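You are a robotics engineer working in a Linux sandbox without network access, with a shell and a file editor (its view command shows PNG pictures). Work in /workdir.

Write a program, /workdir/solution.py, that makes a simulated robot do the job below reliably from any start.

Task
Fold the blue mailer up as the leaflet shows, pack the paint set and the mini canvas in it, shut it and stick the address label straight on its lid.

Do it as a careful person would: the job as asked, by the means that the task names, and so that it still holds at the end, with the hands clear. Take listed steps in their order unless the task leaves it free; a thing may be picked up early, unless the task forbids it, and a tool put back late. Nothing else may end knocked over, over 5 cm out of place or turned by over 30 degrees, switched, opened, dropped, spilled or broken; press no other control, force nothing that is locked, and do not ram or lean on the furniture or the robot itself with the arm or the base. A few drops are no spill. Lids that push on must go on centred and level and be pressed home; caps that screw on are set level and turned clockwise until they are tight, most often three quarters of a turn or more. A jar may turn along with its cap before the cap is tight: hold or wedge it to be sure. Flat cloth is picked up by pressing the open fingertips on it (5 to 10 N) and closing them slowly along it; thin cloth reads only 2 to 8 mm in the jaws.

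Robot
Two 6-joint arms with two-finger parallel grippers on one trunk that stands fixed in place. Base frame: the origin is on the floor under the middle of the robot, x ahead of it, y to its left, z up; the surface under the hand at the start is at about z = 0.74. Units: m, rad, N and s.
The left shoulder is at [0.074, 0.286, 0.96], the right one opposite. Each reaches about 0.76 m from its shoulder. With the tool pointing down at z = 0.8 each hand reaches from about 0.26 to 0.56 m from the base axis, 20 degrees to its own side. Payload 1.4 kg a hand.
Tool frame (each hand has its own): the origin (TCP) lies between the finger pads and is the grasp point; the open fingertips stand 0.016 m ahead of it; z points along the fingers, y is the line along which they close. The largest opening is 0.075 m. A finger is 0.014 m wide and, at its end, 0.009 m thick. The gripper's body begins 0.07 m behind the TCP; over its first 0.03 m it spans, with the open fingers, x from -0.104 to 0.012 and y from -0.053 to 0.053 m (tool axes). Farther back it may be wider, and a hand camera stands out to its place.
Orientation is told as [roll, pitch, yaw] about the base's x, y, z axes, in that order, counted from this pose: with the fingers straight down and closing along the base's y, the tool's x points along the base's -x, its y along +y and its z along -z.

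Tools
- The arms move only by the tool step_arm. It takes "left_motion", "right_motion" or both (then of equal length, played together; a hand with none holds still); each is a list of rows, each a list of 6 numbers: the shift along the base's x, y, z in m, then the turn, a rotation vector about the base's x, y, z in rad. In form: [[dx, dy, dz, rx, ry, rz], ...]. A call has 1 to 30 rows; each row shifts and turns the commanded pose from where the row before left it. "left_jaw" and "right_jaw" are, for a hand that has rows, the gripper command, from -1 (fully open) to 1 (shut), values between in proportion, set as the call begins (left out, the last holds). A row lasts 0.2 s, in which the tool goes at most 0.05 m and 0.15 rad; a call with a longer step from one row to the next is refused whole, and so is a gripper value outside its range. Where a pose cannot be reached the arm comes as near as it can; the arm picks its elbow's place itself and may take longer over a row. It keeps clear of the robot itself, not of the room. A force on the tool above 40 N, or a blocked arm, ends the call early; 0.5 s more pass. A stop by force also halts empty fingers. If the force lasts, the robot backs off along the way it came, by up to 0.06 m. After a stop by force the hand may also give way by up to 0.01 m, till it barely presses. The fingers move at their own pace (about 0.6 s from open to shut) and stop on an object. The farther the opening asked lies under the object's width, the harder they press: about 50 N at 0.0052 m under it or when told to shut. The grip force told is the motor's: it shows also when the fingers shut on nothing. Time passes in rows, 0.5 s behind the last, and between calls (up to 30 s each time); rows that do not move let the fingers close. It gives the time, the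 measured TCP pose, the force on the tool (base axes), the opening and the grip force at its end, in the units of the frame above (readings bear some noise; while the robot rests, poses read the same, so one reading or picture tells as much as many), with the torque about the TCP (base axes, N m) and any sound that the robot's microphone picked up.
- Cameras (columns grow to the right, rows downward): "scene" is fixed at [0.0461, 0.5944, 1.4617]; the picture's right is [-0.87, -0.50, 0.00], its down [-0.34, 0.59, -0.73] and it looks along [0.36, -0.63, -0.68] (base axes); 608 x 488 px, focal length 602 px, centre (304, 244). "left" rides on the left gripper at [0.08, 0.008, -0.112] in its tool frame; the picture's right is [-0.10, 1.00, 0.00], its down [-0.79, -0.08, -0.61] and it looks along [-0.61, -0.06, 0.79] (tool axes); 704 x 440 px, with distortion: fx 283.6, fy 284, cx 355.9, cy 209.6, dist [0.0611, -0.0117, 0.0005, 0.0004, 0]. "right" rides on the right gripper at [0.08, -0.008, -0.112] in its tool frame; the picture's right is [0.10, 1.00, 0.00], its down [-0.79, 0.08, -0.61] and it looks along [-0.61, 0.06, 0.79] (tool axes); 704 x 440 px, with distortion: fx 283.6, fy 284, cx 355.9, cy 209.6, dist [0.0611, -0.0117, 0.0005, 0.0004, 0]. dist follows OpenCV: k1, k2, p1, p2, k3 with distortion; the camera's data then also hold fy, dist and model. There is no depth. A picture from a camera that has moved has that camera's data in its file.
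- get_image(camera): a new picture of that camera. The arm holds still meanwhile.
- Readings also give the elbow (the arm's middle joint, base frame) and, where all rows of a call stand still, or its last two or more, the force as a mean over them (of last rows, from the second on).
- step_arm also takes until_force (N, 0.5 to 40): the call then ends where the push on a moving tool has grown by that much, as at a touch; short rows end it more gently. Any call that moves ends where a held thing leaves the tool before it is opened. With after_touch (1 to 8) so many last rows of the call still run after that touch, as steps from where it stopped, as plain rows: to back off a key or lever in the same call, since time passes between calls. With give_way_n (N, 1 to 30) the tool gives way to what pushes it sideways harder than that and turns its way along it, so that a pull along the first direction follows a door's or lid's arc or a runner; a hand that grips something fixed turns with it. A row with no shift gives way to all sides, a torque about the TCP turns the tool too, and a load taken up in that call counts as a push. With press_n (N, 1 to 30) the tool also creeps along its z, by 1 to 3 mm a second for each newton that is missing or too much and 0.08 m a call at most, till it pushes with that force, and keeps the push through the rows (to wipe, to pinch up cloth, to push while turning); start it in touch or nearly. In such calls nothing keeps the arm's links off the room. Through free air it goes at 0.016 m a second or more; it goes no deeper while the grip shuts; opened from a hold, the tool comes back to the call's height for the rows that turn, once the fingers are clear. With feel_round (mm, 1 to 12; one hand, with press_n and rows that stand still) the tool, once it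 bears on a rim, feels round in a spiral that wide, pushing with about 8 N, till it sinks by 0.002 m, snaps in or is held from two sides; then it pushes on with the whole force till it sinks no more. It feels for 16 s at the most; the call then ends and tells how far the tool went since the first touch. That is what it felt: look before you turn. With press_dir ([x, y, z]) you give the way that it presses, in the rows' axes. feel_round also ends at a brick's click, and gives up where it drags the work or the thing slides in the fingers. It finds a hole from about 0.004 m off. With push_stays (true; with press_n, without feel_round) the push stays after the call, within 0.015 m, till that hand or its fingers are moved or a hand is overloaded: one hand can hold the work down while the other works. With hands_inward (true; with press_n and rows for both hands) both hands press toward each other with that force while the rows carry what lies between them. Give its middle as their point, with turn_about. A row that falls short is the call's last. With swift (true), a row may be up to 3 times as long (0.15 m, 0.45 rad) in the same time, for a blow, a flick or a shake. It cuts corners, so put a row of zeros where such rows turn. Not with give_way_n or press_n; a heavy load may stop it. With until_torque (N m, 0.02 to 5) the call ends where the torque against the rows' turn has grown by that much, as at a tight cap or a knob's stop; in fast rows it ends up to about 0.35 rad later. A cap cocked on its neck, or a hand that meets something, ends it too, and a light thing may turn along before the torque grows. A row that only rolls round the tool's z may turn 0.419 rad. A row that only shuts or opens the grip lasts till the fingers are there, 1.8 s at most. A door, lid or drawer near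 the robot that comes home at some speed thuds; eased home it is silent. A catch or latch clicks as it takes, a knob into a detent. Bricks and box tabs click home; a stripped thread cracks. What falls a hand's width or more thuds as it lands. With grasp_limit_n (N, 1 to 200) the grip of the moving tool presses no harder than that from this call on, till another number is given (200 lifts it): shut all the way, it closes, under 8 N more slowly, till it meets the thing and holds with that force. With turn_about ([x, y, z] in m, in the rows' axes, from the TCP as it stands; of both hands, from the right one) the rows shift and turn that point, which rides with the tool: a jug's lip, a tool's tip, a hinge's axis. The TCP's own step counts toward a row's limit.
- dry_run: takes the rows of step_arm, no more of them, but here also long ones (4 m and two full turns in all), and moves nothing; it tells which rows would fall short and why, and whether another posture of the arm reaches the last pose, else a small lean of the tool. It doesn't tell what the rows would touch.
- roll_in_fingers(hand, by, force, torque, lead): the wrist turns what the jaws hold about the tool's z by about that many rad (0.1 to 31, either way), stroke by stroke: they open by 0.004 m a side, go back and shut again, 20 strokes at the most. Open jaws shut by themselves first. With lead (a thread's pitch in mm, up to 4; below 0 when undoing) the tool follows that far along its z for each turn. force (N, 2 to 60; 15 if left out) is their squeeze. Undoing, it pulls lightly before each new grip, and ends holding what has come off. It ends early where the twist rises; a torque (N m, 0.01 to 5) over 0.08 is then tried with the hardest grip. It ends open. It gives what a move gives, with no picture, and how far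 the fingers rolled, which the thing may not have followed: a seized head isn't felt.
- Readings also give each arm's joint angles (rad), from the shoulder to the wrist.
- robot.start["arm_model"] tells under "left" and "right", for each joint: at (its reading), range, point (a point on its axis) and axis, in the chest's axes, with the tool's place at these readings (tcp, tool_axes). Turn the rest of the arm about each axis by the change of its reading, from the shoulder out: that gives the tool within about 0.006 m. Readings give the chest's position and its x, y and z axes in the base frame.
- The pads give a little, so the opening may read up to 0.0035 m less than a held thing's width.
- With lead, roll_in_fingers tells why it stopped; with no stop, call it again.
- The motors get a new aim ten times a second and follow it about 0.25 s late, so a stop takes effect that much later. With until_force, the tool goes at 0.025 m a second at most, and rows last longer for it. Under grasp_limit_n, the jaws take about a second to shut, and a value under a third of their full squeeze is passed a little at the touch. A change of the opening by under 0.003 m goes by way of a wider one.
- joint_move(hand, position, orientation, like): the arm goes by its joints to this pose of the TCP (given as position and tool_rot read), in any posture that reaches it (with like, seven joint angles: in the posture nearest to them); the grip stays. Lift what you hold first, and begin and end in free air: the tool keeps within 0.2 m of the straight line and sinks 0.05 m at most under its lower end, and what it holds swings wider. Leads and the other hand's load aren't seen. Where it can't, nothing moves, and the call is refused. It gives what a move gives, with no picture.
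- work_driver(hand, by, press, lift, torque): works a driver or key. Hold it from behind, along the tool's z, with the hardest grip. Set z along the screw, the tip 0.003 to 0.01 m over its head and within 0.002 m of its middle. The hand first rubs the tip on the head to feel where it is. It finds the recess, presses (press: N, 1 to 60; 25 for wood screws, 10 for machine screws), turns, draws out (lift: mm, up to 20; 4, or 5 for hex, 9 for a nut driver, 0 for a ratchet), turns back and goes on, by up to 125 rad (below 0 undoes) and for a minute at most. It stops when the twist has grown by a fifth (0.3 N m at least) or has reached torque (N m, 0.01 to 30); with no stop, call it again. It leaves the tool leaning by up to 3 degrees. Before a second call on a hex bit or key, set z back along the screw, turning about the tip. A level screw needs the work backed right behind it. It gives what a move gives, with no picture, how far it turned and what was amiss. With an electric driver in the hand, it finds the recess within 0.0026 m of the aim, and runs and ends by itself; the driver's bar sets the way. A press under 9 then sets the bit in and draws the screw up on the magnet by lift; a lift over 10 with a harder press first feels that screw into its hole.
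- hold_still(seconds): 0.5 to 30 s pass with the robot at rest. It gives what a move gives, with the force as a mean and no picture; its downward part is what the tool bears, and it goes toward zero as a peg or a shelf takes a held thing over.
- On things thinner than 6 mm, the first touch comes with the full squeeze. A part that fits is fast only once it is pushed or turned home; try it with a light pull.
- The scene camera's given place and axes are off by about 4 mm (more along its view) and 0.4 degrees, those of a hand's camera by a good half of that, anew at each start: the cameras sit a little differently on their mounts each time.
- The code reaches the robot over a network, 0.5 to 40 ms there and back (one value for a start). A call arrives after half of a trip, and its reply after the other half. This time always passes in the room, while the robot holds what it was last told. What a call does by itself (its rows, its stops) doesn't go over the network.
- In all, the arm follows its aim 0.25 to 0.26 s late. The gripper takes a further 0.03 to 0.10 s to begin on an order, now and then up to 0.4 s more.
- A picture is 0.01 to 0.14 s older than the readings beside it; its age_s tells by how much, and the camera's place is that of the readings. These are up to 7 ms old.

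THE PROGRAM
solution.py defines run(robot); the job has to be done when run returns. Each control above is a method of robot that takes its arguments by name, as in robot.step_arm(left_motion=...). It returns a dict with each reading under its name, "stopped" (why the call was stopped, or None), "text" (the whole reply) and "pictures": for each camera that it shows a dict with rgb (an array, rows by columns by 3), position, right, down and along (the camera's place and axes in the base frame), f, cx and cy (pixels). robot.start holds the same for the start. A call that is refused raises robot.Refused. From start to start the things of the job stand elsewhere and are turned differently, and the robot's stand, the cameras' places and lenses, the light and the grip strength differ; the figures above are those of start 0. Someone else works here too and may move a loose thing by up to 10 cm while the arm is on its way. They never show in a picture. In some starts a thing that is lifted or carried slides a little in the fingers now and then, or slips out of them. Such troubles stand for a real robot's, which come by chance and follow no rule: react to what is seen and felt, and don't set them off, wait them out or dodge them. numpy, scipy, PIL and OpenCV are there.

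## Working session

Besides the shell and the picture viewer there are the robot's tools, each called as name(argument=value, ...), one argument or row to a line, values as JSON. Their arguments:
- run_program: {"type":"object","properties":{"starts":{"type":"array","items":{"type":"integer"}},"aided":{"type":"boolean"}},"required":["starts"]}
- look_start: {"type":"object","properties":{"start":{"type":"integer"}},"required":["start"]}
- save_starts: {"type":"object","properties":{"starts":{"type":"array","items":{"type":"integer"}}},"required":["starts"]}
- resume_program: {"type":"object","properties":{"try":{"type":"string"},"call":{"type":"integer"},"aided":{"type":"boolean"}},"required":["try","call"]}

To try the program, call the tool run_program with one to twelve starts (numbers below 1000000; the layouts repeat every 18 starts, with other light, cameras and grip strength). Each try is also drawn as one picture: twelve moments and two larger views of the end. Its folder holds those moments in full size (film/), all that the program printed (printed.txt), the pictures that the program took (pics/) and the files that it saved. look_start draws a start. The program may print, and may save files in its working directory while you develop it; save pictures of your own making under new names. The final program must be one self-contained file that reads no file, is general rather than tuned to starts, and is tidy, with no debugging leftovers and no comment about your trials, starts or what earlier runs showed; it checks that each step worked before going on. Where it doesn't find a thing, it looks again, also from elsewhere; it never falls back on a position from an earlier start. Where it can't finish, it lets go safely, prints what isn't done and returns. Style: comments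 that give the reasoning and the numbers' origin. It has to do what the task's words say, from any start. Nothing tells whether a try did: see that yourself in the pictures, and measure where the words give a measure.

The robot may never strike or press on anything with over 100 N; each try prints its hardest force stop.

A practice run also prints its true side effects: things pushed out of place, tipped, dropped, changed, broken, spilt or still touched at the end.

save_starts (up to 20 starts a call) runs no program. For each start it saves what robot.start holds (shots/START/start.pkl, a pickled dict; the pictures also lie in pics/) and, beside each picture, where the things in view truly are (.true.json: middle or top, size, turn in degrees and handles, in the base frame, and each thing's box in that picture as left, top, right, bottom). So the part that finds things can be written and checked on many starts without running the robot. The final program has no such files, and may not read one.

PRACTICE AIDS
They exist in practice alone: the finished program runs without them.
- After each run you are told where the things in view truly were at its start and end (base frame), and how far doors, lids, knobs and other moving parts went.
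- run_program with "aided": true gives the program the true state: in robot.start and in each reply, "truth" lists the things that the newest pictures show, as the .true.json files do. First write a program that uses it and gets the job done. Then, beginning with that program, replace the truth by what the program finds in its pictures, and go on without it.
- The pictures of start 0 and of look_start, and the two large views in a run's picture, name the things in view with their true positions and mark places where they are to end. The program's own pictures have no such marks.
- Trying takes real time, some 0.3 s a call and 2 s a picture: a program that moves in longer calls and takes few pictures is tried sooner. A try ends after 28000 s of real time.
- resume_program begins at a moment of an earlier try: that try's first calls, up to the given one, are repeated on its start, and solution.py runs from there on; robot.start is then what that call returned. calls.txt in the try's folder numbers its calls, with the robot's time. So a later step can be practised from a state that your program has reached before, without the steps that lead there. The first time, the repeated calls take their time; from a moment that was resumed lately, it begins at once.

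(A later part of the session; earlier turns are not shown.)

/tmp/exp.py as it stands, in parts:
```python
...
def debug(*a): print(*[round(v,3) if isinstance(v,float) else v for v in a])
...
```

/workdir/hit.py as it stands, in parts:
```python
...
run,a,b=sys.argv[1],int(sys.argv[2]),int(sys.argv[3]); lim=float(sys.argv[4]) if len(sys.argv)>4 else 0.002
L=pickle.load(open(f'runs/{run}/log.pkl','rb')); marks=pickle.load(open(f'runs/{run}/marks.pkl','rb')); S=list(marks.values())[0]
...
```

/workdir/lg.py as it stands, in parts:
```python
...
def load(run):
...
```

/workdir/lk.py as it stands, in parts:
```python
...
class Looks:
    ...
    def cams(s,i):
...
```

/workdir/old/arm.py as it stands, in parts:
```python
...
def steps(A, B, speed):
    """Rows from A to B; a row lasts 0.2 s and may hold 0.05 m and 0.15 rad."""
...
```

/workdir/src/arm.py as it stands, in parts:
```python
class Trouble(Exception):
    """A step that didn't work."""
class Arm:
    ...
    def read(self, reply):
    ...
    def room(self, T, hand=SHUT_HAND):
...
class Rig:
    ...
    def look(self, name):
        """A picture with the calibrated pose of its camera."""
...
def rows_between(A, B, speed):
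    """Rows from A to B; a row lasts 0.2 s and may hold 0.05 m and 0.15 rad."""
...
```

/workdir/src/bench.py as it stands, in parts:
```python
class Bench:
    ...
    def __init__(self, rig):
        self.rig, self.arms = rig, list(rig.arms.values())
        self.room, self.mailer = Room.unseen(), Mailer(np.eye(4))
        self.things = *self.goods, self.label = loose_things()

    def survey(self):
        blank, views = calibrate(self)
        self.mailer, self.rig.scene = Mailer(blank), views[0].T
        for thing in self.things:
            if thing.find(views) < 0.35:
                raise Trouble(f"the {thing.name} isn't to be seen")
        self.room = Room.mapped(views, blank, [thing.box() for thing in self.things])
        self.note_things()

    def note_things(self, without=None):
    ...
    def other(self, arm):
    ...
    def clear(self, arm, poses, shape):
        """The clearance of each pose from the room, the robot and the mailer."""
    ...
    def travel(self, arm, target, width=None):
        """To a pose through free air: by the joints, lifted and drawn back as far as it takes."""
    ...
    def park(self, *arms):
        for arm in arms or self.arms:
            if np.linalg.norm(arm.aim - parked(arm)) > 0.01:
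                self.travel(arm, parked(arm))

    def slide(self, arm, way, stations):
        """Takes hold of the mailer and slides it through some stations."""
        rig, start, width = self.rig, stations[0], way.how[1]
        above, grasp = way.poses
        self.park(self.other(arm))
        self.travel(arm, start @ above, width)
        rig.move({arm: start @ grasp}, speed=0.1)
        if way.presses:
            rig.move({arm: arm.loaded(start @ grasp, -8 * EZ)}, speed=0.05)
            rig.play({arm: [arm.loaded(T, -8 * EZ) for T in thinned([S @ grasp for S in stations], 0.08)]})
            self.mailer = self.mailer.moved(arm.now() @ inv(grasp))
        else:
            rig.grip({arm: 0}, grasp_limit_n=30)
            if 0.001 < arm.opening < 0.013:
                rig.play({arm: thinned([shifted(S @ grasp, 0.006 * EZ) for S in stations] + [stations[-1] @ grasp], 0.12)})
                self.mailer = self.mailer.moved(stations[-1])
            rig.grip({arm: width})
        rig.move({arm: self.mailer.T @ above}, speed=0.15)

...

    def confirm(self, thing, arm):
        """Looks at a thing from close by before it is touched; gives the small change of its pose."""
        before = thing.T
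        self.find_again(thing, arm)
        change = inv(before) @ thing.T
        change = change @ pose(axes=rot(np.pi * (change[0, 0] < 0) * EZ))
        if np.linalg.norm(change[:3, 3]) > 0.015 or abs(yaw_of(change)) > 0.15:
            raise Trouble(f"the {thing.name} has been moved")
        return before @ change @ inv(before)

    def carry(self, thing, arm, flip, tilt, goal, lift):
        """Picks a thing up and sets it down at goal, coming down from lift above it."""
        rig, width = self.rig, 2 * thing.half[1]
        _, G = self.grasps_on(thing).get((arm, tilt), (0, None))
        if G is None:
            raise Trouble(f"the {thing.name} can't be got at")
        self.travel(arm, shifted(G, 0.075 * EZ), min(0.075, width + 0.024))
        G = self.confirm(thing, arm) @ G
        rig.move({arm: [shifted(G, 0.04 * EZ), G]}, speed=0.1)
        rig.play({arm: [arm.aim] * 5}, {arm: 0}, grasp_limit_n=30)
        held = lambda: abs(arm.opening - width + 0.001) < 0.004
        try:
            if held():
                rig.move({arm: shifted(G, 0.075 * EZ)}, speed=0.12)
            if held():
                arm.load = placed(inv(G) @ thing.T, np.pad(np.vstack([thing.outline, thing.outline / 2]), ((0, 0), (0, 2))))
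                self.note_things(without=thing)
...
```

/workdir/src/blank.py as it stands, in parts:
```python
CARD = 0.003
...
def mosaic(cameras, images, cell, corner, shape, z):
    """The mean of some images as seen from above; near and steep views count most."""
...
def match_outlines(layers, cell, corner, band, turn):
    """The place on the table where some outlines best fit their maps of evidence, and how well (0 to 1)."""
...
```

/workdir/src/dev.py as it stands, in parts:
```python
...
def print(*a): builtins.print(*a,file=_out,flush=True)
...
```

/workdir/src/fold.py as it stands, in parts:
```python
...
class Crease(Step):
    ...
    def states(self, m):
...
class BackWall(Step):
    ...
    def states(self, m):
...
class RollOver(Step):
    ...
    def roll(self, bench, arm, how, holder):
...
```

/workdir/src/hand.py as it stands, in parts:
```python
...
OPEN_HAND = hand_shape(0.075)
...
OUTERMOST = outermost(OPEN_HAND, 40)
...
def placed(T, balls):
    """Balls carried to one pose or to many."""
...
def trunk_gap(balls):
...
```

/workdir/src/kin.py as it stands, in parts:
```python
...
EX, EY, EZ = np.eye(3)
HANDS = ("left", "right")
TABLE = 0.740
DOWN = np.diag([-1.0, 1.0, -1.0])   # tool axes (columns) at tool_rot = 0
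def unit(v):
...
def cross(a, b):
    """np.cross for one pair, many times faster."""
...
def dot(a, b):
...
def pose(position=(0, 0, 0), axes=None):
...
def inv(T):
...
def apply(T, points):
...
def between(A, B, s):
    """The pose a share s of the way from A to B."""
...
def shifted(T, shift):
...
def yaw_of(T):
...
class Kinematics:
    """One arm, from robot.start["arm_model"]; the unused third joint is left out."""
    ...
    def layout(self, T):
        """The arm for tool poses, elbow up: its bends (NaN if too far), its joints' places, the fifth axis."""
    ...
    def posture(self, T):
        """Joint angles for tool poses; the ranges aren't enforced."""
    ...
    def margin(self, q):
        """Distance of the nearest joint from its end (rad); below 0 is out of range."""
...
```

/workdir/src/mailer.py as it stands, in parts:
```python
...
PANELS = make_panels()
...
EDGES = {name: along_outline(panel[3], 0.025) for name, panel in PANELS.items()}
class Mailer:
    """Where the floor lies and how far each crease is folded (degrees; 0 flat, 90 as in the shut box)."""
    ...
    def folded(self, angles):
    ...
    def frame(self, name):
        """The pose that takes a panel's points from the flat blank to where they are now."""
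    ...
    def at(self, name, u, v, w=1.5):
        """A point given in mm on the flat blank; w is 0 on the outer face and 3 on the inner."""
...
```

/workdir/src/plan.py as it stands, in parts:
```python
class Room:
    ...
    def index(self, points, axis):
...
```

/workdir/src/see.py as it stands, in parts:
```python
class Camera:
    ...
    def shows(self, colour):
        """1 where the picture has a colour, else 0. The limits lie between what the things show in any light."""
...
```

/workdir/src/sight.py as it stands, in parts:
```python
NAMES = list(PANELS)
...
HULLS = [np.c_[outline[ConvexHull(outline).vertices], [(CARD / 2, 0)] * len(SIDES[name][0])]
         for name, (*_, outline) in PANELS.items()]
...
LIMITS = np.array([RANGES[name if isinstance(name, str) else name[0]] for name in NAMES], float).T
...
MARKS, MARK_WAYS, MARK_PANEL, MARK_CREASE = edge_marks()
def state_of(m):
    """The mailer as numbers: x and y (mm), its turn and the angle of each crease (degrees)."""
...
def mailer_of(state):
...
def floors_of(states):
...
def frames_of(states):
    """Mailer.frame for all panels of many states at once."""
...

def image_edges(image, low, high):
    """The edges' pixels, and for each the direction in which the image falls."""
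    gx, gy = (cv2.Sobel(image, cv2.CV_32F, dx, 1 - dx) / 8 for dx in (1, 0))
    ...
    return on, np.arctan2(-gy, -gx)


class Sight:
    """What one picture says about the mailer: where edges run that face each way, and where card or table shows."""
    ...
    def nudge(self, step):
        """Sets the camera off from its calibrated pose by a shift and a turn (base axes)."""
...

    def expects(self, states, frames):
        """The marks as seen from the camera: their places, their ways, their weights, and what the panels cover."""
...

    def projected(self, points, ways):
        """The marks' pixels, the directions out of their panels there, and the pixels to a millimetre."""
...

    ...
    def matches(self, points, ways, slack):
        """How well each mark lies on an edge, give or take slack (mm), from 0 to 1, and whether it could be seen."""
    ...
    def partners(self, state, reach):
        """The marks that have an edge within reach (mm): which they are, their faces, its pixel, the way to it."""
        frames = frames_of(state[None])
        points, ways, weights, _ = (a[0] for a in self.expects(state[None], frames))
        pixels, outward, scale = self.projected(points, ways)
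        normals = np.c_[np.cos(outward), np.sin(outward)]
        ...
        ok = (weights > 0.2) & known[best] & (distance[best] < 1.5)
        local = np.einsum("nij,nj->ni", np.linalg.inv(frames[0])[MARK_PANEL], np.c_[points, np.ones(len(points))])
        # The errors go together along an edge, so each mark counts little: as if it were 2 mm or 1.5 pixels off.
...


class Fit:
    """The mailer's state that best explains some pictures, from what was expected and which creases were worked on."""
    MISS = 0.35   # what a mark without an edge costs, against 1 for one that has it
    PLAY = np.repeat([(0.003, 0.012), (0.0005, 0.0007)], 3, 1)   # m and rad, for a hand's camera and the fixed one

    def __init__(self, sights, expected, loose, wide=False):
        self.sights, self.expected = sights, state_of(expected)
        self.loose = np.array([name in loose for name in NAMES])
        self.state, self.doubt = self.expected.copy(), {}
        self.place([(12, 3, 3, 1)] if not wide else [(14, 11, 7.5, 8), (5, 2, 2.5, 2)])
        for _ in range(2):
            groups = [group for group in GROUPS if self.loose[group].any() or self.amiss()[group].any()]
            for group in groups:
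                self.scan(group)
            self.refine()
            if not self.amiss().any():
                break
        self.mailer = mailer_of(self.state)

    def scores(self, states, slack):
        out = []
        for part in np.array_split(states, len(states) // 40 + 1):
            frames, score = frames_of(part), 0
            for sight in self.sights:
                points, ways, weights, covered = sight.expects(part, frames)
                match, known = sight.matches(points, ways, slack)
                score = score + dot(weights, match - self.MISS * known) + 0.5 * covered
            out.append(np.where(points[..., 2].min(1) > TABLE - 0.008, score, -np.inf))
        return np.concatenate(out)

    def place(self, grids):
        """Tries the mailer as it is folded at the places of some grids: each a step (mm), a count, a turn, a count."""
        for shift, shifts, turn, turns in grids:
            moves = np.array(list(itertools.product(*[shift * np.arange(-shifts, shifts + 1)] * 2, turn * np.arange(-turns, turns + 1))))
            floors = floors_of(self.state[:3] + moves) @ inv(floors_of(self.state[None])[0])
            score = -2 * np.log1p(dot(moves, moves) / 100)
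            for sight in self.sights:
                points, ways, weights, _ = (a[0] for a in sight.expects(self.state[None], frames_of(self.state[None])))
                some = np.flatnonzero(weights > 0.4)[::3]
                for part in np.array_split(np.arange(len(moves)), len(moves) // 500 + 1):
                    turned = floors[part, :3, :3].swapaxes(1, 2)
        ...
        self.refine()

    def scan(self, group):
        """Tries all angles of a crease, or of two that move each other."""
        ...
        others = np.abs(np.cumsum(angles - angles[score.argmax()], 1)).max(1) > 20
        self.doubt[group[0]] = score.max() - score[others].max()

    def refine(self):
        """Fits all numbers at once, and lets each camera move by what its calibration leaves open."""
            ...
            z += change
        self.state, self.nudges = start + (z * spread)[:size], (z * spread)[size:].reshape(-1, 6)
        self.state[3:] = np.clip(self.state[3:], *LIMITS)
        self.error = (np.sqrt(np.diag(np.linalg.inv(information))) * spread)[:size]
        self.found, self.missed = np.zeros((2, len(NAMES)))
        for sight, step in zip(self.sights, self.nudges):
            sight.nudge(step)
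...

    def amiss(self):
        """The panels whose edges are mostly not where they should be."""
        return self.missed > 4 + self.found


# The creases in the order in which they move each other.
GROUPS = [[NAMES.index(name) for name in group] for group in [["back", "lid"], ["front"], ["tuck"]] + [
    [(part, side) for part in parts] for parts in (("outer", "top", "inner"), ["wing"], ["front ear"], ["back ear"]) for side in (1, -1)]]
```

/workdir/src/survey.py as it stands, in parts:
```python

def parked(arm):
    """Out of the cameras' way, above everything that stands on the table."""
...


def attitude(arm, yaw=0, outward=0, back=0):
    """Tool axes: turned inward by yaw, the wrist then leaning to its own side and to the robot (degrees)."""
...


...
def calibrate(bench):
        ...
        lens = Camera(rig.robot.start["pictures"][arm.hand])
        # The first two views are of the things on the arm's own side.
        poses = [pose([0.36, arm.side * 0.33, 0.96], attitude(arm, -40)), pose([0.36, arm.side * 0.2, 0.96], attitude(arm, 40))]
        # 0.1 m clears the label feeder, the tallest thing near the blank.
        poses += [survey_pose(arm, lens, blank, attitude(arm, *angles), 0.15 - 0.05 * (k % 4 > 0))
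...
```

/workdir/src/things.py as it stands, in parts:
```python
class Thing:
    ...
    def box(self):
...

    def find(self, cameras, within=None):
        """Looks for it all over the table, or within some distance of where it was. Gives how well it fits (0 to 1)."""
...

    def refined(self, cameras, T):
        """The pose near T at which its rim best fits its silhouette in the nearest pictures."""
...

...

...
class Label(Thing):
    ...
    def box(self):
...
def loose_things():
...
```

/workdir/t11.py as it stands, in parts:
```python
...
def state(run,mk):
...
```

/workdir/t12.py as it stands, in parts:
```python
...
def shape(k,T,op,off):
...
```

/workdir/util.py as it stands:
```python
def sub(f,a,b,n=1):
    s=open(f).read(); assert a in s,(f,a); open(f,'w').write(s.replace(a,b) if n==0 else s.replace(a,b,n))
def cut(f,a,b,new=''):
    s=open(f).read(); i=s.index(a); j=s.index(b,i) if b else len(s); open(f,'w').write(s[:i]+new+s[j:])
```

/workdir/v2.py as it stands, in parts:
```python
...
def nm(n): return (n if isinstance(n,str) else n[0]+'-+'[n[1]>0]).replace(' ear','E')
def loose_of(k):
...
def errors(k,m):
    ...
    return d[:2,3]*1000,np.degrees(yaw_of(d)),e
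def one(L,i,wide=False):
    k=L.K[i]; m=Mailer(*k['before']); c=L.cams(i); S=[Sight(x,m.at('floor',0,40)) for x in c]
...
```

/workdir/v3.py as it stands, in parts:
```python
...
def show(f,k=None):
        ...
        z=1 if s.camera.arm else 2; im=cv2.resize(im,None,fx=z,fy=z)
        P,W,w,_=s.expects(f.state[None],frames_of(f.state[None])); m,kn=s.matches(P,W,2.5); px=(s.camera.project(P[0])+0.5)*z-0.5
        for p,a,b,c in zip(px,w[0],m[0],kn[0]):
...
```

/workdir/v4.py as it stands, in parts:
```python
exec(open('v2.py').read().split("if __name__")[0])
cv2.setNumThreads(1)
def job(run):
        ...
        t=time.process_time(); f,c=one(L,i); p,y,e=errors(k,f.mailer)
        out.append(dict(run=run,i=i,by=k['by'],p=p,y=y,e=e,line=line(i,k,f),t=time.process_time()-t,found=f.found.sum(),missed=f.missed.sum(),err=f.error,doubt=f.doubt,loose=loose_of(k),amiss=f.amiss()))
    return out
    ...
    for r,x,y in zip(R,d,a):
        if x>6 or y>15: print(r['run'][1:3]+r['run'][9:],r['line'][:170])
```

View /workdir/pics/z.png

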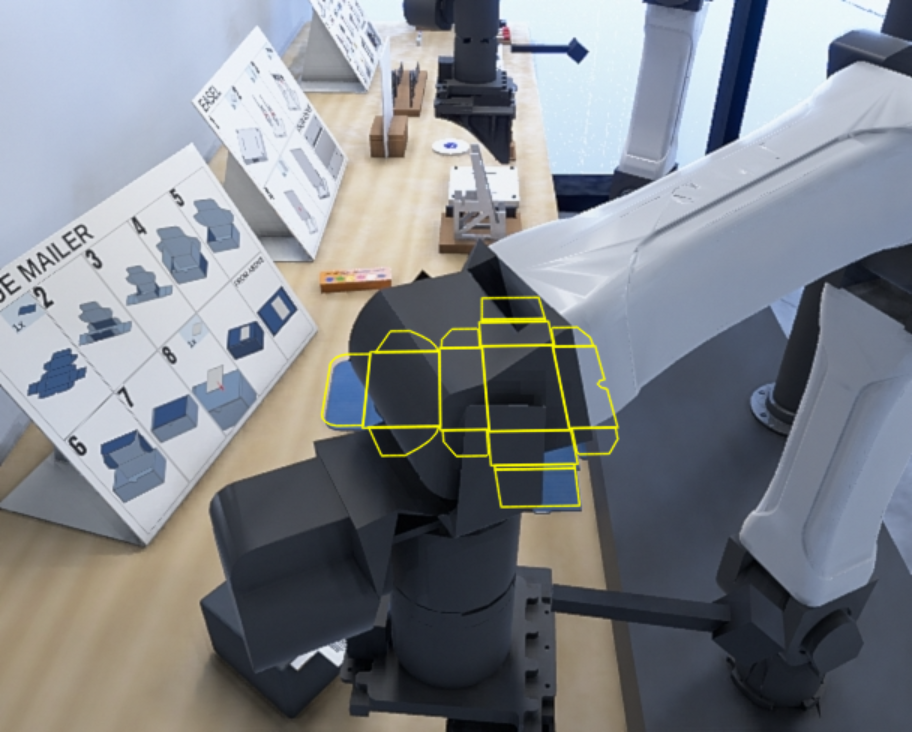

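```bash
cd /workdir; cat > v7.py <<'E'
exec(open('lg.py').read())
C={}
for f in sorted(glob.glob('shots/*/start.pkl')):
    s=pickle.load(open(f,'rb')); C[int(f.split('/')[1])]=np.array(s['pictures']['scene']['position'])
for f in sorted(glob.glob('runs/08[45]*/looks.pkl')): C[int(f.split('start')[1].split('/')[0])]=pickle.load(open(f,'rb'))[0]['scene'][:3,3]
K={h:Kinematics(s,h) for h in HANDS}
P=np.array([(x,y,0.76) for x in np.arange(0.24,0.52,0.03) for y in np.arange(-0.25,0.18,0.03)])
def hid(eye,h,T):
    k=K[h]; B=k.shape(T,OPEN_HAND[OUTERMOST]); _,(w,pj,el),_=k.layout(T); B=np.vstack([B,np.c_[np.linspace(el,k.points[0],6),[0.045]*6]]); B[:40,3]+=0.012
    d=P-eye; d/=np.linalg.norm(d,axis=1)[:,None]; r=B[:,:3]-eye
    return (np.sqrt(np.maximum((r*r).sum(1)-(d@r.T)**2,0))<B[:,3]+0.01).any(1).mean()
cands=[(0.25,0.42,0.98),(0.2,0.48,0.98),(0.15,0.52,0.98),(0.08,0.54,0.98),(0.33,0.42,0.98),(0.22,0.5,0.9)]
print(cands,[round(float(K['left'].margin(K['left'].posture(pose(c,DOWN)))),2) for c in cands],[round(float(trunk_gap(K['left'].shape(pose(c,DOWN),OPEN_HAND))),3) for c in cands])
for n in sorted(C,key=lambda n:(n%18,n)):
    e=C[n]; h='left' if e[1]>0 else 'right'; print(n,e,[round(100*hid(e,h,pose(np.array(c)*[1,np.sign(e[1]),1],DOWN))) for c in cands])
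E
python3 v7.py
```

```text
[(0.25, 0.42, 0.98), (0.2, 0.48, 0.98), (0.15, 0.52, 0.98), (0.08, 0.54, 0.98), (0.33, 0.42, 0.98), (0.22, 0.5, 0.9)] [0.22, 0.22, 0.22, 0.22, 0.19, 0.54] [0.1, 0.11, 0.114, 0.113, 0.126, 0.061]
0 [0.05 0.59 1.46] [79, 89, 69, 27, 77, 75]
54 [-0.04 -0.29  2.03] [0, 0, 0, 0, 0, 0]
72 [0.16 0.81 1.14] [56, 85, 87, 15, 15, 100]
1 [ 0.27 -0.09  1.75] [0, 0, 0, 0, 0, 0]
55 [ 0.22 -0.26  1.72] [0, 0, 0, 0, 0, 0]
73 [ 0.28 -0.06  1.76] [0, 0, 0, 0, 0, 0]
2 [0.13 0.53 1.51] [45, 11, 0, 0, 56, 4]
56 [ 0.03 -0.5   2.08] [4, 0, 0, 0, 7, 0]
74 [ 0.01 -0.44  2.09] [1, 0, 0, 0, 4, 0]
3 [-0.09 -0.21  2.06] [0, 0, 0, 0, 0, 0]
57 [0.13 0.04 1.78] [0, 0, 0, 0, 0, 0]
4 [ 0.14 -0.25  1.79] [0, 0, 0, 0, 0, 0]
58 [ 0.12 -0.3   1.78] [0, 0, 0, 0, 0, 0]
5 [ 0.27 -0.07  1.83] [0, 0, 0, 0, 0, 0]
59 [ 0.26 -0.09  1.83] [0, 0, 0, 0, 0, 0]
6 [ 0.13 -0.2   1.71] [0, 0, 0, 0, 0, 0]
60 [0.32 0.57 1.45] [36, 0, 0, 0, 67, 0]
7 [ 0.19 -0.01  1.85] [0, 0, 0, 0, 0, 0]
61 [ 0.24 -0.15  1.82] [0, 0, 0, 0, 0, 0]
8 [0.26 0.16 1.8 ] [0, 0, 0, 0, 0, 0]
62 [0.29 0.33 1.72] [0, 0, 0, 0, 0, 0]
9 [ 0.31 -0.26  1.81] [0, 0, 0, 0, 0, 0]
10 [0.21 0.55 1.56] [24, 0, 0, 0, 33, 0]
64 [ 0.06 -0.23  1.78] [0, 0, 0, 0, 0, 0]
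11 [ 0.17 -0.12  1.76] [0, 0, 0, 0, 0, 0]
65 [ 0.19 -0.33  1.74] [0, 0, 0, 0, 0, 0]
12 [ 0.27 -0.67  1.61] [50, 9, 0, 0, 67, 2]
66 [ 0.32 -0.1   1.79] [0, 0, 0, 0, 0, 0]
13 [ 0.08 -0.83  1.13] [25, 58, 78, 59, 0, 86]
67 [0.24 0.07 1.83] [0, 0, 0, 0, 0, 0]
14 [0.23 0.56 1.52] [35, 1, 0, 0, 48, 0]
68 [0.29 0.65 1.4 ] [98, 28, 0, 0, 87, 6]
15 [0.12 0.02 1.82] [0, 0, 0, 0, 0, 0]
69 [0.11 0.02 1.82] [0, 0, 0, 0, 0, 0]
16 [0.1  0.62 1.47] [89, 79, 37, 1, 75, 47]
70 [0.09 0.07 2.12] [0, 0, 0, 0, 0, 0]
17 [-0.04 -0.26  2.11] [0, 0, 0, 0, 0, 0]
71 [ 0.15 -0.41  1.75] [0, 0, 0, 0, 3, 0]
```

```bash
cd /workdir; python3 - <<'E'
from util import *
f='src/sight.py'
cut(f,'def image_edges','def image_edges','''def marks_seen(eye, focal, states, rays=np.zeros((0, 3))):
    """The marks of some states as seen from a point: their places, ways and weights; and which rays meet a panel."""
    frames = frames_of(states)
    own = frames[:, MARK_PANEL, :3]
    points, normals = np.einsum("hnij,nj->hni", own, MARKS) - eye, own[..., 2]
    # The blue ends at the edge of the nearer face; the cut is brown.
    face = -np.sign(dot(points, normals))[..., None]
    points, ways = points + face * CARD / 2 * normals, face * np.einsum("hnij,nj->hni", own, MARK_WAYS)
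    tested = np.float32(np.concatenate([points, np.broadcast_to(rays, (len(points), *rays.shape))], 1).swapaxes(1, 2))
    behind = np.zeros(tested.shape[::2], bool)
    for F, hull in zip(frames.swapaxes(0, 1), HULLS):
        corners = placed(F, hull)[..., :3] - eye
        depth = dot(corners[:, :1], F[:, None, :3, 2])
        planes = np.concatenate([F[:, None, :3, 2], np.cross(corners, np.roll(corners, -1, 1))], 1)
        sides = np.float32(np.sign(depth)[..., None] * planes) @ tested
        behind |= (sides[:, 0] > np.abs(depth) + 0.001) & (sides[:, 1:].min(1) > 0)
    # Both panels have marks on a crease, which shows only when it is folded.
    weights = np.where(MARK_CREASE > 0, np.clip((np.abs(states[:, 3 + MARK_CREASE]) - 15) / 40, 0, 0.5), 1)
    weights *= ~behind[:, :len(MARKS)] * np.sqrt(1 - dot(points, ways) ** 2 / dot(points, points))
    # A panel that is seen from its edge shows no blue: at 0.05 m across, it has to span some pixels.
    weights *= np.minimum(1, 0.05 * focal / 6 * np.abs(dot(points, normals)) / dot(points, points))
    return points + eye, ways, weights, behind[:, len(MARKS):]


''')
cut(f,'    def expects(self','    def projected','''    def expects(self, states):
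        """The marks of some states, and how much more card than table their panels cover."""
        *marks, covered = marks_seen(self.eye, self.camera.f[0], states, self.rays @ self.camera.T[:3, :3].T)
        return *marks, covered @ self.votes

''')
sub(f,'''        frames = frames_of(state[None])
        points, ways, weights, _ = (a[0] for a in self.expects(state[None], frames))
''','''        points, ways, weights, _ = (a[0] for a in self.expects(state[None]))
''')
cut(f,'        local = np.einsum("nij','class Fit','''        local = np.einsum("nij,nj->ni", np.linalg.inv(frames_of(state[None])[0])[MARK_PANEL], np.c_[points, np.ones(len(points))])
        # The errors go together along an edge, so each mark counts little: as if it were 2 mm or 1.5 pixels off.
        weighted = normals * (weights / np.hypot(1.5, 2 * scale))[:, None]
        return MARK_PANEL[ok], local[ok], (pixels + steps[best][:, None] * normals)[ok], weighted[ok]


''')
cut(f,'class Fit:','    def scan(self','''class Fit:
    """The mailer's state that best explains some pictures, from what was expected and which creases were worked on."""
    MISS = 0.35   # what a mark without an edge costs, against 1 for one that has it
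    # How far a hand's camera and the fixed one are off their calibrated poses (m, rad), from fits on many pictures.
    PLAY = np.repeat([(0.002, 0.007), (0.001, 0.0012)], 3, 1)

    def __init__(self, sights, expected, loose, wide=False):
        self.sights, self.expected = sights, state_of(expected)
        self.loose = np.array([name in loose for name in NAMES])
        self.state, self.lead = self.expected.copy(), np.full(len(NAMES), np.inf)
        for sight in sights:
            sight.nudge(np.zeros(6))
        if wide:
            self.place(16, 10, 9, 10)
        self.place(7 if wide else 11, 3, 3, 1)
        self.refine()
        for _ in range(3 if wide else 2):
            for group in GROUPS:
                if (self.loose | self.amiss())[group].any():
                    self.scan(group)
            self.refine()
            if not self.amiss().any():
                break
        self.mailer, self.score = mailer_of(self.state), self.scores(self.state[None], 2.5)[0]
        # Right fits miss about a third as many marks as they find, wrong ones more than they find.
        self.misfit = (self.missed.sum() + 20) / (self.found.sum() + 1)

    def amiss(self):
        """The panels whose edges are mostly not where they should be."""
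        return self.missed > 4 + self.found

    def open_questions(self):
        """The panels of which another picture is wanted."""
        unsure = self.amiss() | (self.lead < 5)
        unsure[0] = self.misfit > 0.65 or (self.error[:3] > [2.2, 2.2, 0.6]).any()
        return [name for name, wanted in zip(NAMES, unsure) if wanted]

    def scores(self, states, slack):
        out = []
        for part in np.array_split(states, len(states) // 40 + 1):
            score = 0
            for sight in self.sights:
                points, ways, weights, covered = sight.expects(part)
                match, known = sight.matches(points, ways, slack)
                score = score + dot(weights, match - self.MISS * known) + 0.5 * covered
            out.append(score - 1e4 * np.maximum(0, TABLE - 0.008 - points[..., 2].min(1)))
        return np.concatenate(out)

    def place(self, shift, shifts, turn, turns):
        """Tries the mailer, folded as it is, so many steps (mm) and turns (degrees) to each side."""
        moves = np.array(list(itertools.product(*[shift * np.arange(-shifts, shifts + 1)] * 2, turn * np.arange(-turns, turns + 1))))
        floors = floors_of(self.state[:3] + moves) @ inv(floors_of(self.state[None])[0])
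        score = -2 * np.log1p(dot(moves, moves) / 100)
        for sight in self.sights:
            points, ways, weights, _ = (a[0] for a in sight.expects(self.state[None]))
            some = np.flatnonzero(weights > 0.4)[::3]
            for part in np.array_split(np.arange(len(moves)), len(moves) // 500 + 1):
                turned = floors[part, :3, :3].swapaxes(1, 2)
                match, known = sight.matches(points[some] @ turned + floors[part, None, :3, 3], ways[some] @ turned, shift / 2)
                score[part] += 3 * (match - self.MISS * known) @ weights[some]
        self.state[:3] += moves[score.argmax()]

''')
sub(f,'self.doubt[group[0]] = score.max()','self.lead[group] = score.max()')
sub(f,'sight.expects(self.state[None], frames_of(self.state[None]))','sight.expects(self.state[None])')
cut(f,'''
    def amiss(self):
        """The panels whose edges are mostly not where they should be."""
        return self.missed > 4 + self.found


# The''','\n\n# The creases')
sub(f,'''        self.state, self.nudges = start + (z * spread)[:size], (z * spread)[size:].reshape(-1, 6)
        self.state[3:] = np.clip(self.state[3:], *LIMITS)
''','''        self.state = start + (z * spread)[:size]
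        self.state[3:] = np.clip(self.state[3:], *LIMITS)
''')
sub(f,'zip(self.sights, self.nudges)','zip(self.sights, (z * spread)[size:].reshape(-1, 6))')

f='src/bench.py'
cut(f,'    def slide(self','    def slide(self','''    def look(self, arm, *loose, stay=False):
        """Brings the mailer's state up to date, from more places if need be; loose are the creases just worked on."""
        expected, near = self.mailer, self.mailer.at("floor", 0, 40)
        views, scenes = [], []
        for count in range(5):
            views.append(Sight(self.rig.look(arm.hand), near))
            scenes.append(Sight(self.rig.look("scene"), near))
            scene = max(scenes, key=lambda sight: (sight.votes > 0).sum())
            fit = Fit([scene] + views[-3:], expected, loose)
            if fit.misfit > 0.8:
                fit = max(fit, Fit(fit.sights, expected, loose if count < 2 else NAMES, wide=True), key=lambda f: f.score)
            debug_fit(self, fit, count)
            if fit.misfit < 0.8:
                self.mailer, near = fit.mailer, fit.mailer.at("floor", 0, 40)
                if stay or count > 1 or not fit.open_questions():
                    # What counts is where things are for the hands, so the fixed camera follows theirs by degrees.
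                    self.rig.scene = between(scene.calibrated, scene.camera.T, 0.5 * (fit.misfit < 0.6))
                    return
            if stay:
                break
            if not self.other(arm).retreat:
                with contextlib.suppress(Trouble):
                    self.park(self.other(arm))
                arm = self.other(arm) if count == 2 else arm
            self.view(arm, fit.open_questions(), views)
        if fit.misfit > 1.2:
            raise Trouble("the mailer can't be made out")
        self.mailer = fit.mailer

    def view(self, arm, wanted, earlier):
        """Takes the hand to where its camera sees some panels well, and from another side than before."""
        m, wanted = self.mailer, NAMES if "floor" in wanted else wanted
        target = np.mean([apply(m.frame(name), EDGES[name].mean(0)) for name in wanted], 0) / 2 + m.at("floor", 0, 0, 30) / 2
        options = []
        for *angles, distance in itertools.product(range(-90, 91, 45), (-25, 0, 25, 45), (-25, 0, 25), (0.24, 0.29)):
            axes = attitude(arm, *angles)
            # The middle of what the fingers leave free of the picture lies 17 degrees off their direction.
            eye = target - distance * axes @ [-0.29, 0, 0.96]
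            T = pose(eye - axes @ arm.mount[:3, 3], axes)
            if arm.room(T) > 0.012 and self.clear(arm, [T], OPEN_HAND)[0] > 0.035:
                weights = marks_seen(eye, 60, state_of(m)[None])[2][0]
                seen = sum(math.sqrt(weights[MARK_PANEL == NAMES.index(name)].sum()) for name in wanted)
                apart = min(np.linalg.norm(unit(eye - target) - unit(sight.eye - target)) for sight in earlier)
                options.append((seen * (0.4 + min(apart, 0.6)) / (1 + rows_between(arm.aim, T, 0.25) / 100), len(options), T))
        for *_, T in sorted(options, reverse=True)[:4]:
            with contextlib.suppress(Trouble):
                return self.travel(arm, T)
        self.park(arm)

''')
cut(f,'    def confirm(self','    def confirm(self','''    def find_again(self, thing, arm):
        """Looks for a thing where it should be; if it isn't there, all over the table and in the box."""
        cameras = [self.rig.look(name) for name in (arm.hand, "scene")]
        if not thing.find(cameras, thing.T, 0.11):
            self.park()
            cameras = [self.rig.look("scene")]
            for seeker in self.arms:
                for T in overviews(seeker):
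                    with contextlib.suppress(Trouble):
                        self.travel(seeker, T)
                        cameras.append(self.rig.look(seeker.hand))
                self.park(seeker)
            in_box = [shifted(self.mailer.T, (CARD + level) * EZ) for level in (0, self.goods[0].height)]
            if not (any(thing.find(cameras, T, 0.04) for T in in_box if thing in self.goods) or thing.find(cameras)):
                raise Trouble(f"the {thing.name} isn't to be seen")
        thing.packed = (np.abs(apply(inv(self.mailer.T), thing.T[:3, 3])[:2]) < [0.05, 0.025]).all()
        self.note_things()
        debug_found(self, thing)

''')
sub(f,'''            if thing.find(views) < 0.35:''','''            if not thing.find(views):''')
sub(f,'''            if np.linalg.norm(arm.aim - parked(arm)) > 0.01:
                self.travel(arm, parked(arm))''','''            if np.linalg.norm(arm.aim - self.parking[arm]) > 0.01:
                self.travel(arm, self.parking[arm])''')
sub(f,'''        self.things = *self.goods, self.label = loose_things()
''','''        self.things = *self.goods, self.label = loose_things()
        self.parking = {arm: parking(arm, rig.scene[:3, 3]) for arm in self.arms}
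''')
sub(f,'''        G = self.confirm(thing, arm) @ G
''','''        G = self.confirm(thing, arm) @ G
''')
sub(f,'''        if np.linalg.norm(change[:3, 3]) > 0.015 or abs(yaw_of(change)) > 0.15:''','''        if np.linalg.norm(change[:3, 3]) > 0.015 or abs(yaw_of(change)) > 0.15 or np.linalg.norm(arm.aim - hovering) > 0.01:''')
sub(f,'''        before = thing.T
''','''        before, hovering = thing.T, arm.aim
''')

f='src/survey.py'
cut(f,'def parked','def attitude','''def parking(arm, eye):
    """Above everything that stands on the table, and as far back as it takes to leave the fixed camera's view free."""
    rays = np.array([unit([x, y, TABLE] - eye) for x in np.linspace(0.25, 0.5, 6) for y in np.linspace(-0.25, 0.2, 10)])

    def hides(T):
        balls = arm.kin.shape(T, OPEN_HAND)
        near = np.linalg.norm(np.cross(rays[:, None], balls[:, :3] - eye), axis=-1) < balls[:, 3] + 0.02
        return max(near.any(1).mean(), 0.1)

    return min((pose([x, arm.side * y, 0.98], DOWN) for x, y in ((0.25, 0.42), (0.15, 0.52), (0.08, 0.54))), key=hides)


def overviews(arm):
    """Poses from which the hand's camera sees the things on the arm's own side and in the middle."""
    return [pose([0.36, arm.side * y, z], attitude(arm, yaw)) for y, z, yaw in ((0.33, 0.96, -40), (0.2, 0.96, 40), (0.05, 0.98, 0))]


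''')
sub(f,'''        # The first two views are of the things on the arm's own side.
        poses = [pose([0.36, arm.side * 0.33, 0.96], attitude(arm, -40)), pose([0.36, arm.side * 0.2, 0.96], attitude(arm, 40))]
''','''        poses = overviews(arm)[:2]
''')

f='src/things.py'
cut(f,'    def find(self','    def refined','''    def find(self, cameras, near=None, within=0.0):
        """Looks for it all over the table, or within some distance of a pose and at its level. Tells if it is there."""
        cell, corner, shape, level = 0.004, np.array([0.1, -0.66]), (170, 290), TABLE
        if near is not None:
            corner, shape, level = near[:2, 3] - within - 0.07, (round(2 * (within + 0.07) / cell),) * 2, near[2, 3]
        layers = []
        for outline, colours in self.layers():
            votes = (sum(weight * camera.shows(colour) for colour, weight in colours.items()) for camera in cameras)
            layers.append((outline, mosaic(cameras, votes, cell, corner, shape, level + self.height)))
        T, quality = match_outlines(layers, cell, corner, 3, 6)
        debug('   quality', self.name, float(quality))
        if quality > 0.4:
            self.T = self.refined(cameras, shifted(T, (level - TABLE) * EZ))
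        return quality > 0.4

''')
E
sed -n '/def scan/,$p' src/sight.py | tail -32; grep -n "parked(" src/*.py *.py | grep -v "^solution" | head
```

```text
        z = np.r_[0 * start, np.ravel([sight.step for sight in self.sights])] / spread
        for reach in (7, 4, 2.5):
            tried = (z + np.r_[np.zeros((1, len(z))), 0.01 * np.eye(len(z))]) * spread
            frames, errors = frames_of(start + tried[:, :size]), []
            for k, sight in enumerate(self.sights):
                sight.nudge(tried[0, size + 6 * k:size + 6 * k + 6])
                panel, local, pixels, normals = sight.partners(start + tried[0, :size], reach)
                points = np.einsum("hnij,nj->hni", frames[:, panel, :3], local) - sight.eye
                shift, turn = np.split((tried - tried[0])[:, None, size + 6 * k:size + 6 * k + 6], 2, -1)
                errors.append(dot(sight.camera.project(sight.eye + points - shift - np.cross(turn, points)) - pixels, normals))
            errors = np.concatenate(errors, 1)
            e, J, change = errors[0], (errors[1:] - errors[0]).T / 0.01, 0 * z
            for scale in np.array([0.3, 0.2, 0.15, 0.15]) * reach:
                weighted = J.T / (1 + ((e + J @ change) / scale) ** 2)
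                information = weighted @ J + np.eye(len(z))
                change = -np.linalg.solve(information, weighted @ e + z)
            z += change
        self.state = start + (z * spread)[:size]
        self.state[3:] = np.clip(self.state[3:], *LIMITS)
        self.error = (np.sqrt(np.diag(np.linalg.inv(information))) * spread)[:size]
        self.found, self.missed = np.zeros((2, len(NAMES)))
        for sight, step in zip(self.sights, (z * spread)[size:].reshape(-1, 6)):
            sight.nudge(step)
            points, ways, weights, _ = sight.expects(self.state[None])
            match, known = sight.matches(points, ways, 2.5)
            self.found += np.bincount(MARK_PANEL, (weights * match)[0], len(NAMES))
            self.missed += np.bincount(MARK_PANEL, (weights * (known - match))[0], len(NAMES))


# The creases in the order in which they move each other.
GROUPS = [[NAMES.index(name) for name in group] for group in [["back", "lid"], ["front"], ["tuck"]] + [
    [(part, side) for part in parts] for parts in (("outer", "top", "inner"), ["wing"], ["front ear"], ["back ear"]) for side in (1, -1)]]
e20.py:16:        rig.swing({a:parked(a)})
e23.py:4:    rig.swing({a:parked(a) for a in (L,R)})
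e30.py:12:    rig.swing({R:parked(R)})
e30.py:14:        if a is R and lx==0: rig.swing({L:parked(L)})
e32.py:3:    rig.swing({L:parked(L)})
e34.py:4:    x.cams=['scene','left']; rig.swing({R:parked(R)},jaws={R:0})
e34.py:7:    rig.swing({L:parked(L),R:parked(R)}); x.show('parked'); x.update(); keep(x,'d')
e36.py:4:    x.cams=['scene','left']; rig.swing({R:parked(R)},jaws={R:0})
x_old.py:59:        rig.swing({other:parked(other)}); rig.swing({arm:shifted(G,0.06*EZ)},jaws={arm:0.03}); rig.move({arm:G}); rig.grip({arm:0},grasp_limit_n=30)
```

```bash
cd /workdir; python3 - <<'E'
from util import *
f='v2.py'
cut(f,'def one(','if __name__','''def expected(k):
    m=Mailer(*k['before']); lo=loose_of(k); by=k['by']
    if by=='Ear.run': m=m.folded({lo[0]:85})
    if by=='BackWall.run': m=m.folded({'back':92,'lid':-53,'tuck':19,('back ear',1):-45,('back ear',-1):-45})
    if by=='BendTuck.run': m=m.folded({'lid':-60,'tuck':77})
    if by=='Crease.run' and lo==['front']: lo+=[('front ear',1),('front ear',-1)]
    if by=='Bench.do': lo=[n for n in PANELS if abs(k['after'][1][n]-k['before'][1][n])>15]
    return m,lo
def one(L,i):
    k=L.K[i]; m,lo=expected(k); c=L.cams(i); S=[Sight(x,m.at('floor',0,40)) for x in c]
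    f=Fit(S,m,lo)
    if f.misfit>0.8: f=max(f,Fit(S,m,lo,True),key=lambda f:f.score); f.wide=1
    return f,c
def line(i,k,f):
    p,y,e=errors(k,f.mailer)
    return f"{i} {k['by'][:9]} d={p.round()} y={y:.0f} mf={f.misfit:.2f}{'W'*hasattr(f,'wide')} "+' '.join(f'{nm(n)}:{v:.0f}' for n,v in e.items() if abs(v)>7)+' ? '+' '.join(map(nm,f.open_questions()))+(' tilt%d'%k['tilt'] if k['tilt'] else '')
''')
f='v4.py'
sub(f,"found=f.found.sum(),missed=f.missed.sum(),err=f.error,doubt=f.doubt,loose=loose_of(k),amiss=f.amiss()","mf=f.misfit,q=f.open_questions(),amiss=f.amiss().sum(),err=f.error[:3]")
sub(f,"        if x>6 or y>15: print(r['run'][1:3]+r['run'][9:],r['line'][:170])","""        if (x>6 or y>12) and (not r['q'] or r['by']=='Crease.run' or x>15) and '68' not in r['run']: print(r['run'][1:3]+r['run'][9:],r['line'][:130])
    for by in sorted({r['by'] for r in R}):
        v=[r for r in R if r['by']==by]; print(by,len(v),'ask',sum(bool(r['q']) for r in v),'floor',sum('floor' in r['q'] for r in v),'amiss',sum(r['amiss']>0 for r in v),'mf>.8',sum(r['mf']>0.8 for r in v),end='; ')""")
sub('v3.py','s.expects(f.state[None],frames_of(f.state[None]))','s.expects(f.state[None])')
E
export OMP_NUM_THREADS=1 OPENBLAS_NUM_THREADS=1; time python3 v4.py 2 085 084
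```

```text
623 t 0.45 pos [1.3 3.  5.9] ang [ 3.   5.9 10.2 51.9] bad 45
8565 14 Crease.ru d=[-2.  0.] y=-0 mf=0.54 frontE+:-14 ? frontE+ frontE-
8565 41 Bench.do d=[-5.  0.] y=-0 mf=0.51 inner+:27 ? 
8565 43 Bench.do d=[-3. -2.] y=0 mf=0.56 inner+:29 ? 
8565 61 Shut.run d=[-1. 46.] y=-1 mf=1.78W wing-:13 back:21 lid:8 front:-66 tuck:-76 ? floor lid tuck
8566 18 Crease.ru d=[-1.  0.] y=0 mf=0.39 frontE-:-12 ? 
8567 8 Crease.ru d=[ 1. -1.] y=0 mf=0.42 front:30 frontE-:9 ? front frontE+ frontE-
8569 8 Crease.ru d=[2. 1.] y=0 mf=0.33 frontE+:19 ? 
8570 4 Crease.ru d=[-0. -0.] y=-0 mf=0.33 frontE-:22 ? frontE+
8571 8 Crease.ru d=[ 1. -0.] y=0 mf=0.33 frontE+:-21 ? frontE+ frontE-
8571 12 Crease.ru d=[ 1. -1.] y=-0 mf=0.27 frontE+:31 ? frontE+ frontE-
8574 14 Crease.ru d=[1. 1.] y=1 mf=0.34 frontE-:32 ? frontE+
8574 41 Bench.do d=[-2.  1.] y=-0 mf=0.53 outer+:-12 ? 
8574 48 Pack.run d=[ 1. -2.] y=1 mf=0.54 inner+:-14 ? 
8456 42 Bench.do d=[ 50. -22.] y=1 mf=1.86W outer-:-34 inner-:-173 back:-8 ? floor front back lid frontE+ backE+ wing+ inner+ backE- wi
8456 48 Bench.arr d=[-0. -0.] y=1 mf=0.49 inner-:12 ? 
8457 0 Crease.ru d=[-0.  0.] y=0 mf=0.29 frontE+:-16 ? frontE+ frontE-
8458 52 Bench.do d=[ 27. -60.] y=2 mf=1.38W inner-:21 back:-25 backE+:-9 lid:63 ? floor lid tuck backE+ outer+ top+ inner+ outer- top- 
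8459 8 Crease.ru d=[1. 2.] y=-0 mf=0.41 frontE-:-13 ? frontE-
8460 53 Shut.run d=[-0. -2.] y=-0 mf=0.35 front:-52 ? 
8460 54 Shut.run d=[-0. -2.] y=-0 mf=0.35 front:-56 ? 
8461 8 Crease.ru d=[ 0. -0.] y=0 mf=0.30 frontE+:14 ? frontE+ frontE-
8462 37 Bench.do d=[-53. -19.] y=0 mf=1.77W back:-14 lid:68 ? floor back tuck frontE+ wing+ outer+ outer- top- inner- tilt1
8464 10 Crease.ru d=[-1.  1.] y=-0 mf=0.25 frontE-:33 ? 
BackWall.run 13 ask 8 floor 0 amiss 0 mf>.8 0; Bench.arrange 163 ask 30 floor 11 amiss 19 mf>.8 0; Bench.do 33 ask 19 floor 9 amiss 11 mf>.8 3; BendTuck.run 7 ask 0 floor 0 amiss 0 mf>.8 0; Crease.run 252 ask 78 floor 13 amiss 30 mf>.8 0; Ear.run 63 ask 12 floor 1 amiss 6 mf>.8 0; Pack.run 13 ask 1 floor 0 amiss 1 mf>.8 0; RollOver.lift 21 ask 15 floor 1 amiss 4 mf>.8 0; RollOver.lock 22 ask 9 floor 0 amiss 3 mf>.8 0; RollOver.release 14 ask 10 floor 4 amiss 5 mf>.8 0; Shut.run 16 ask 9 floor 7 amiss 2 mf>.8 2; SmoothLabel.run 2 ask 0 floor 0 amiss 0 mf>.8 0; StickLabel.run 2 ask 1 floor 0 amiss 1 mf>.8 0; finish 2 ask 2 floor 2 amiss 0 mf>.8 1; 
real	2m26.402s
user	4m40.326s
sys	0m2.531s
```

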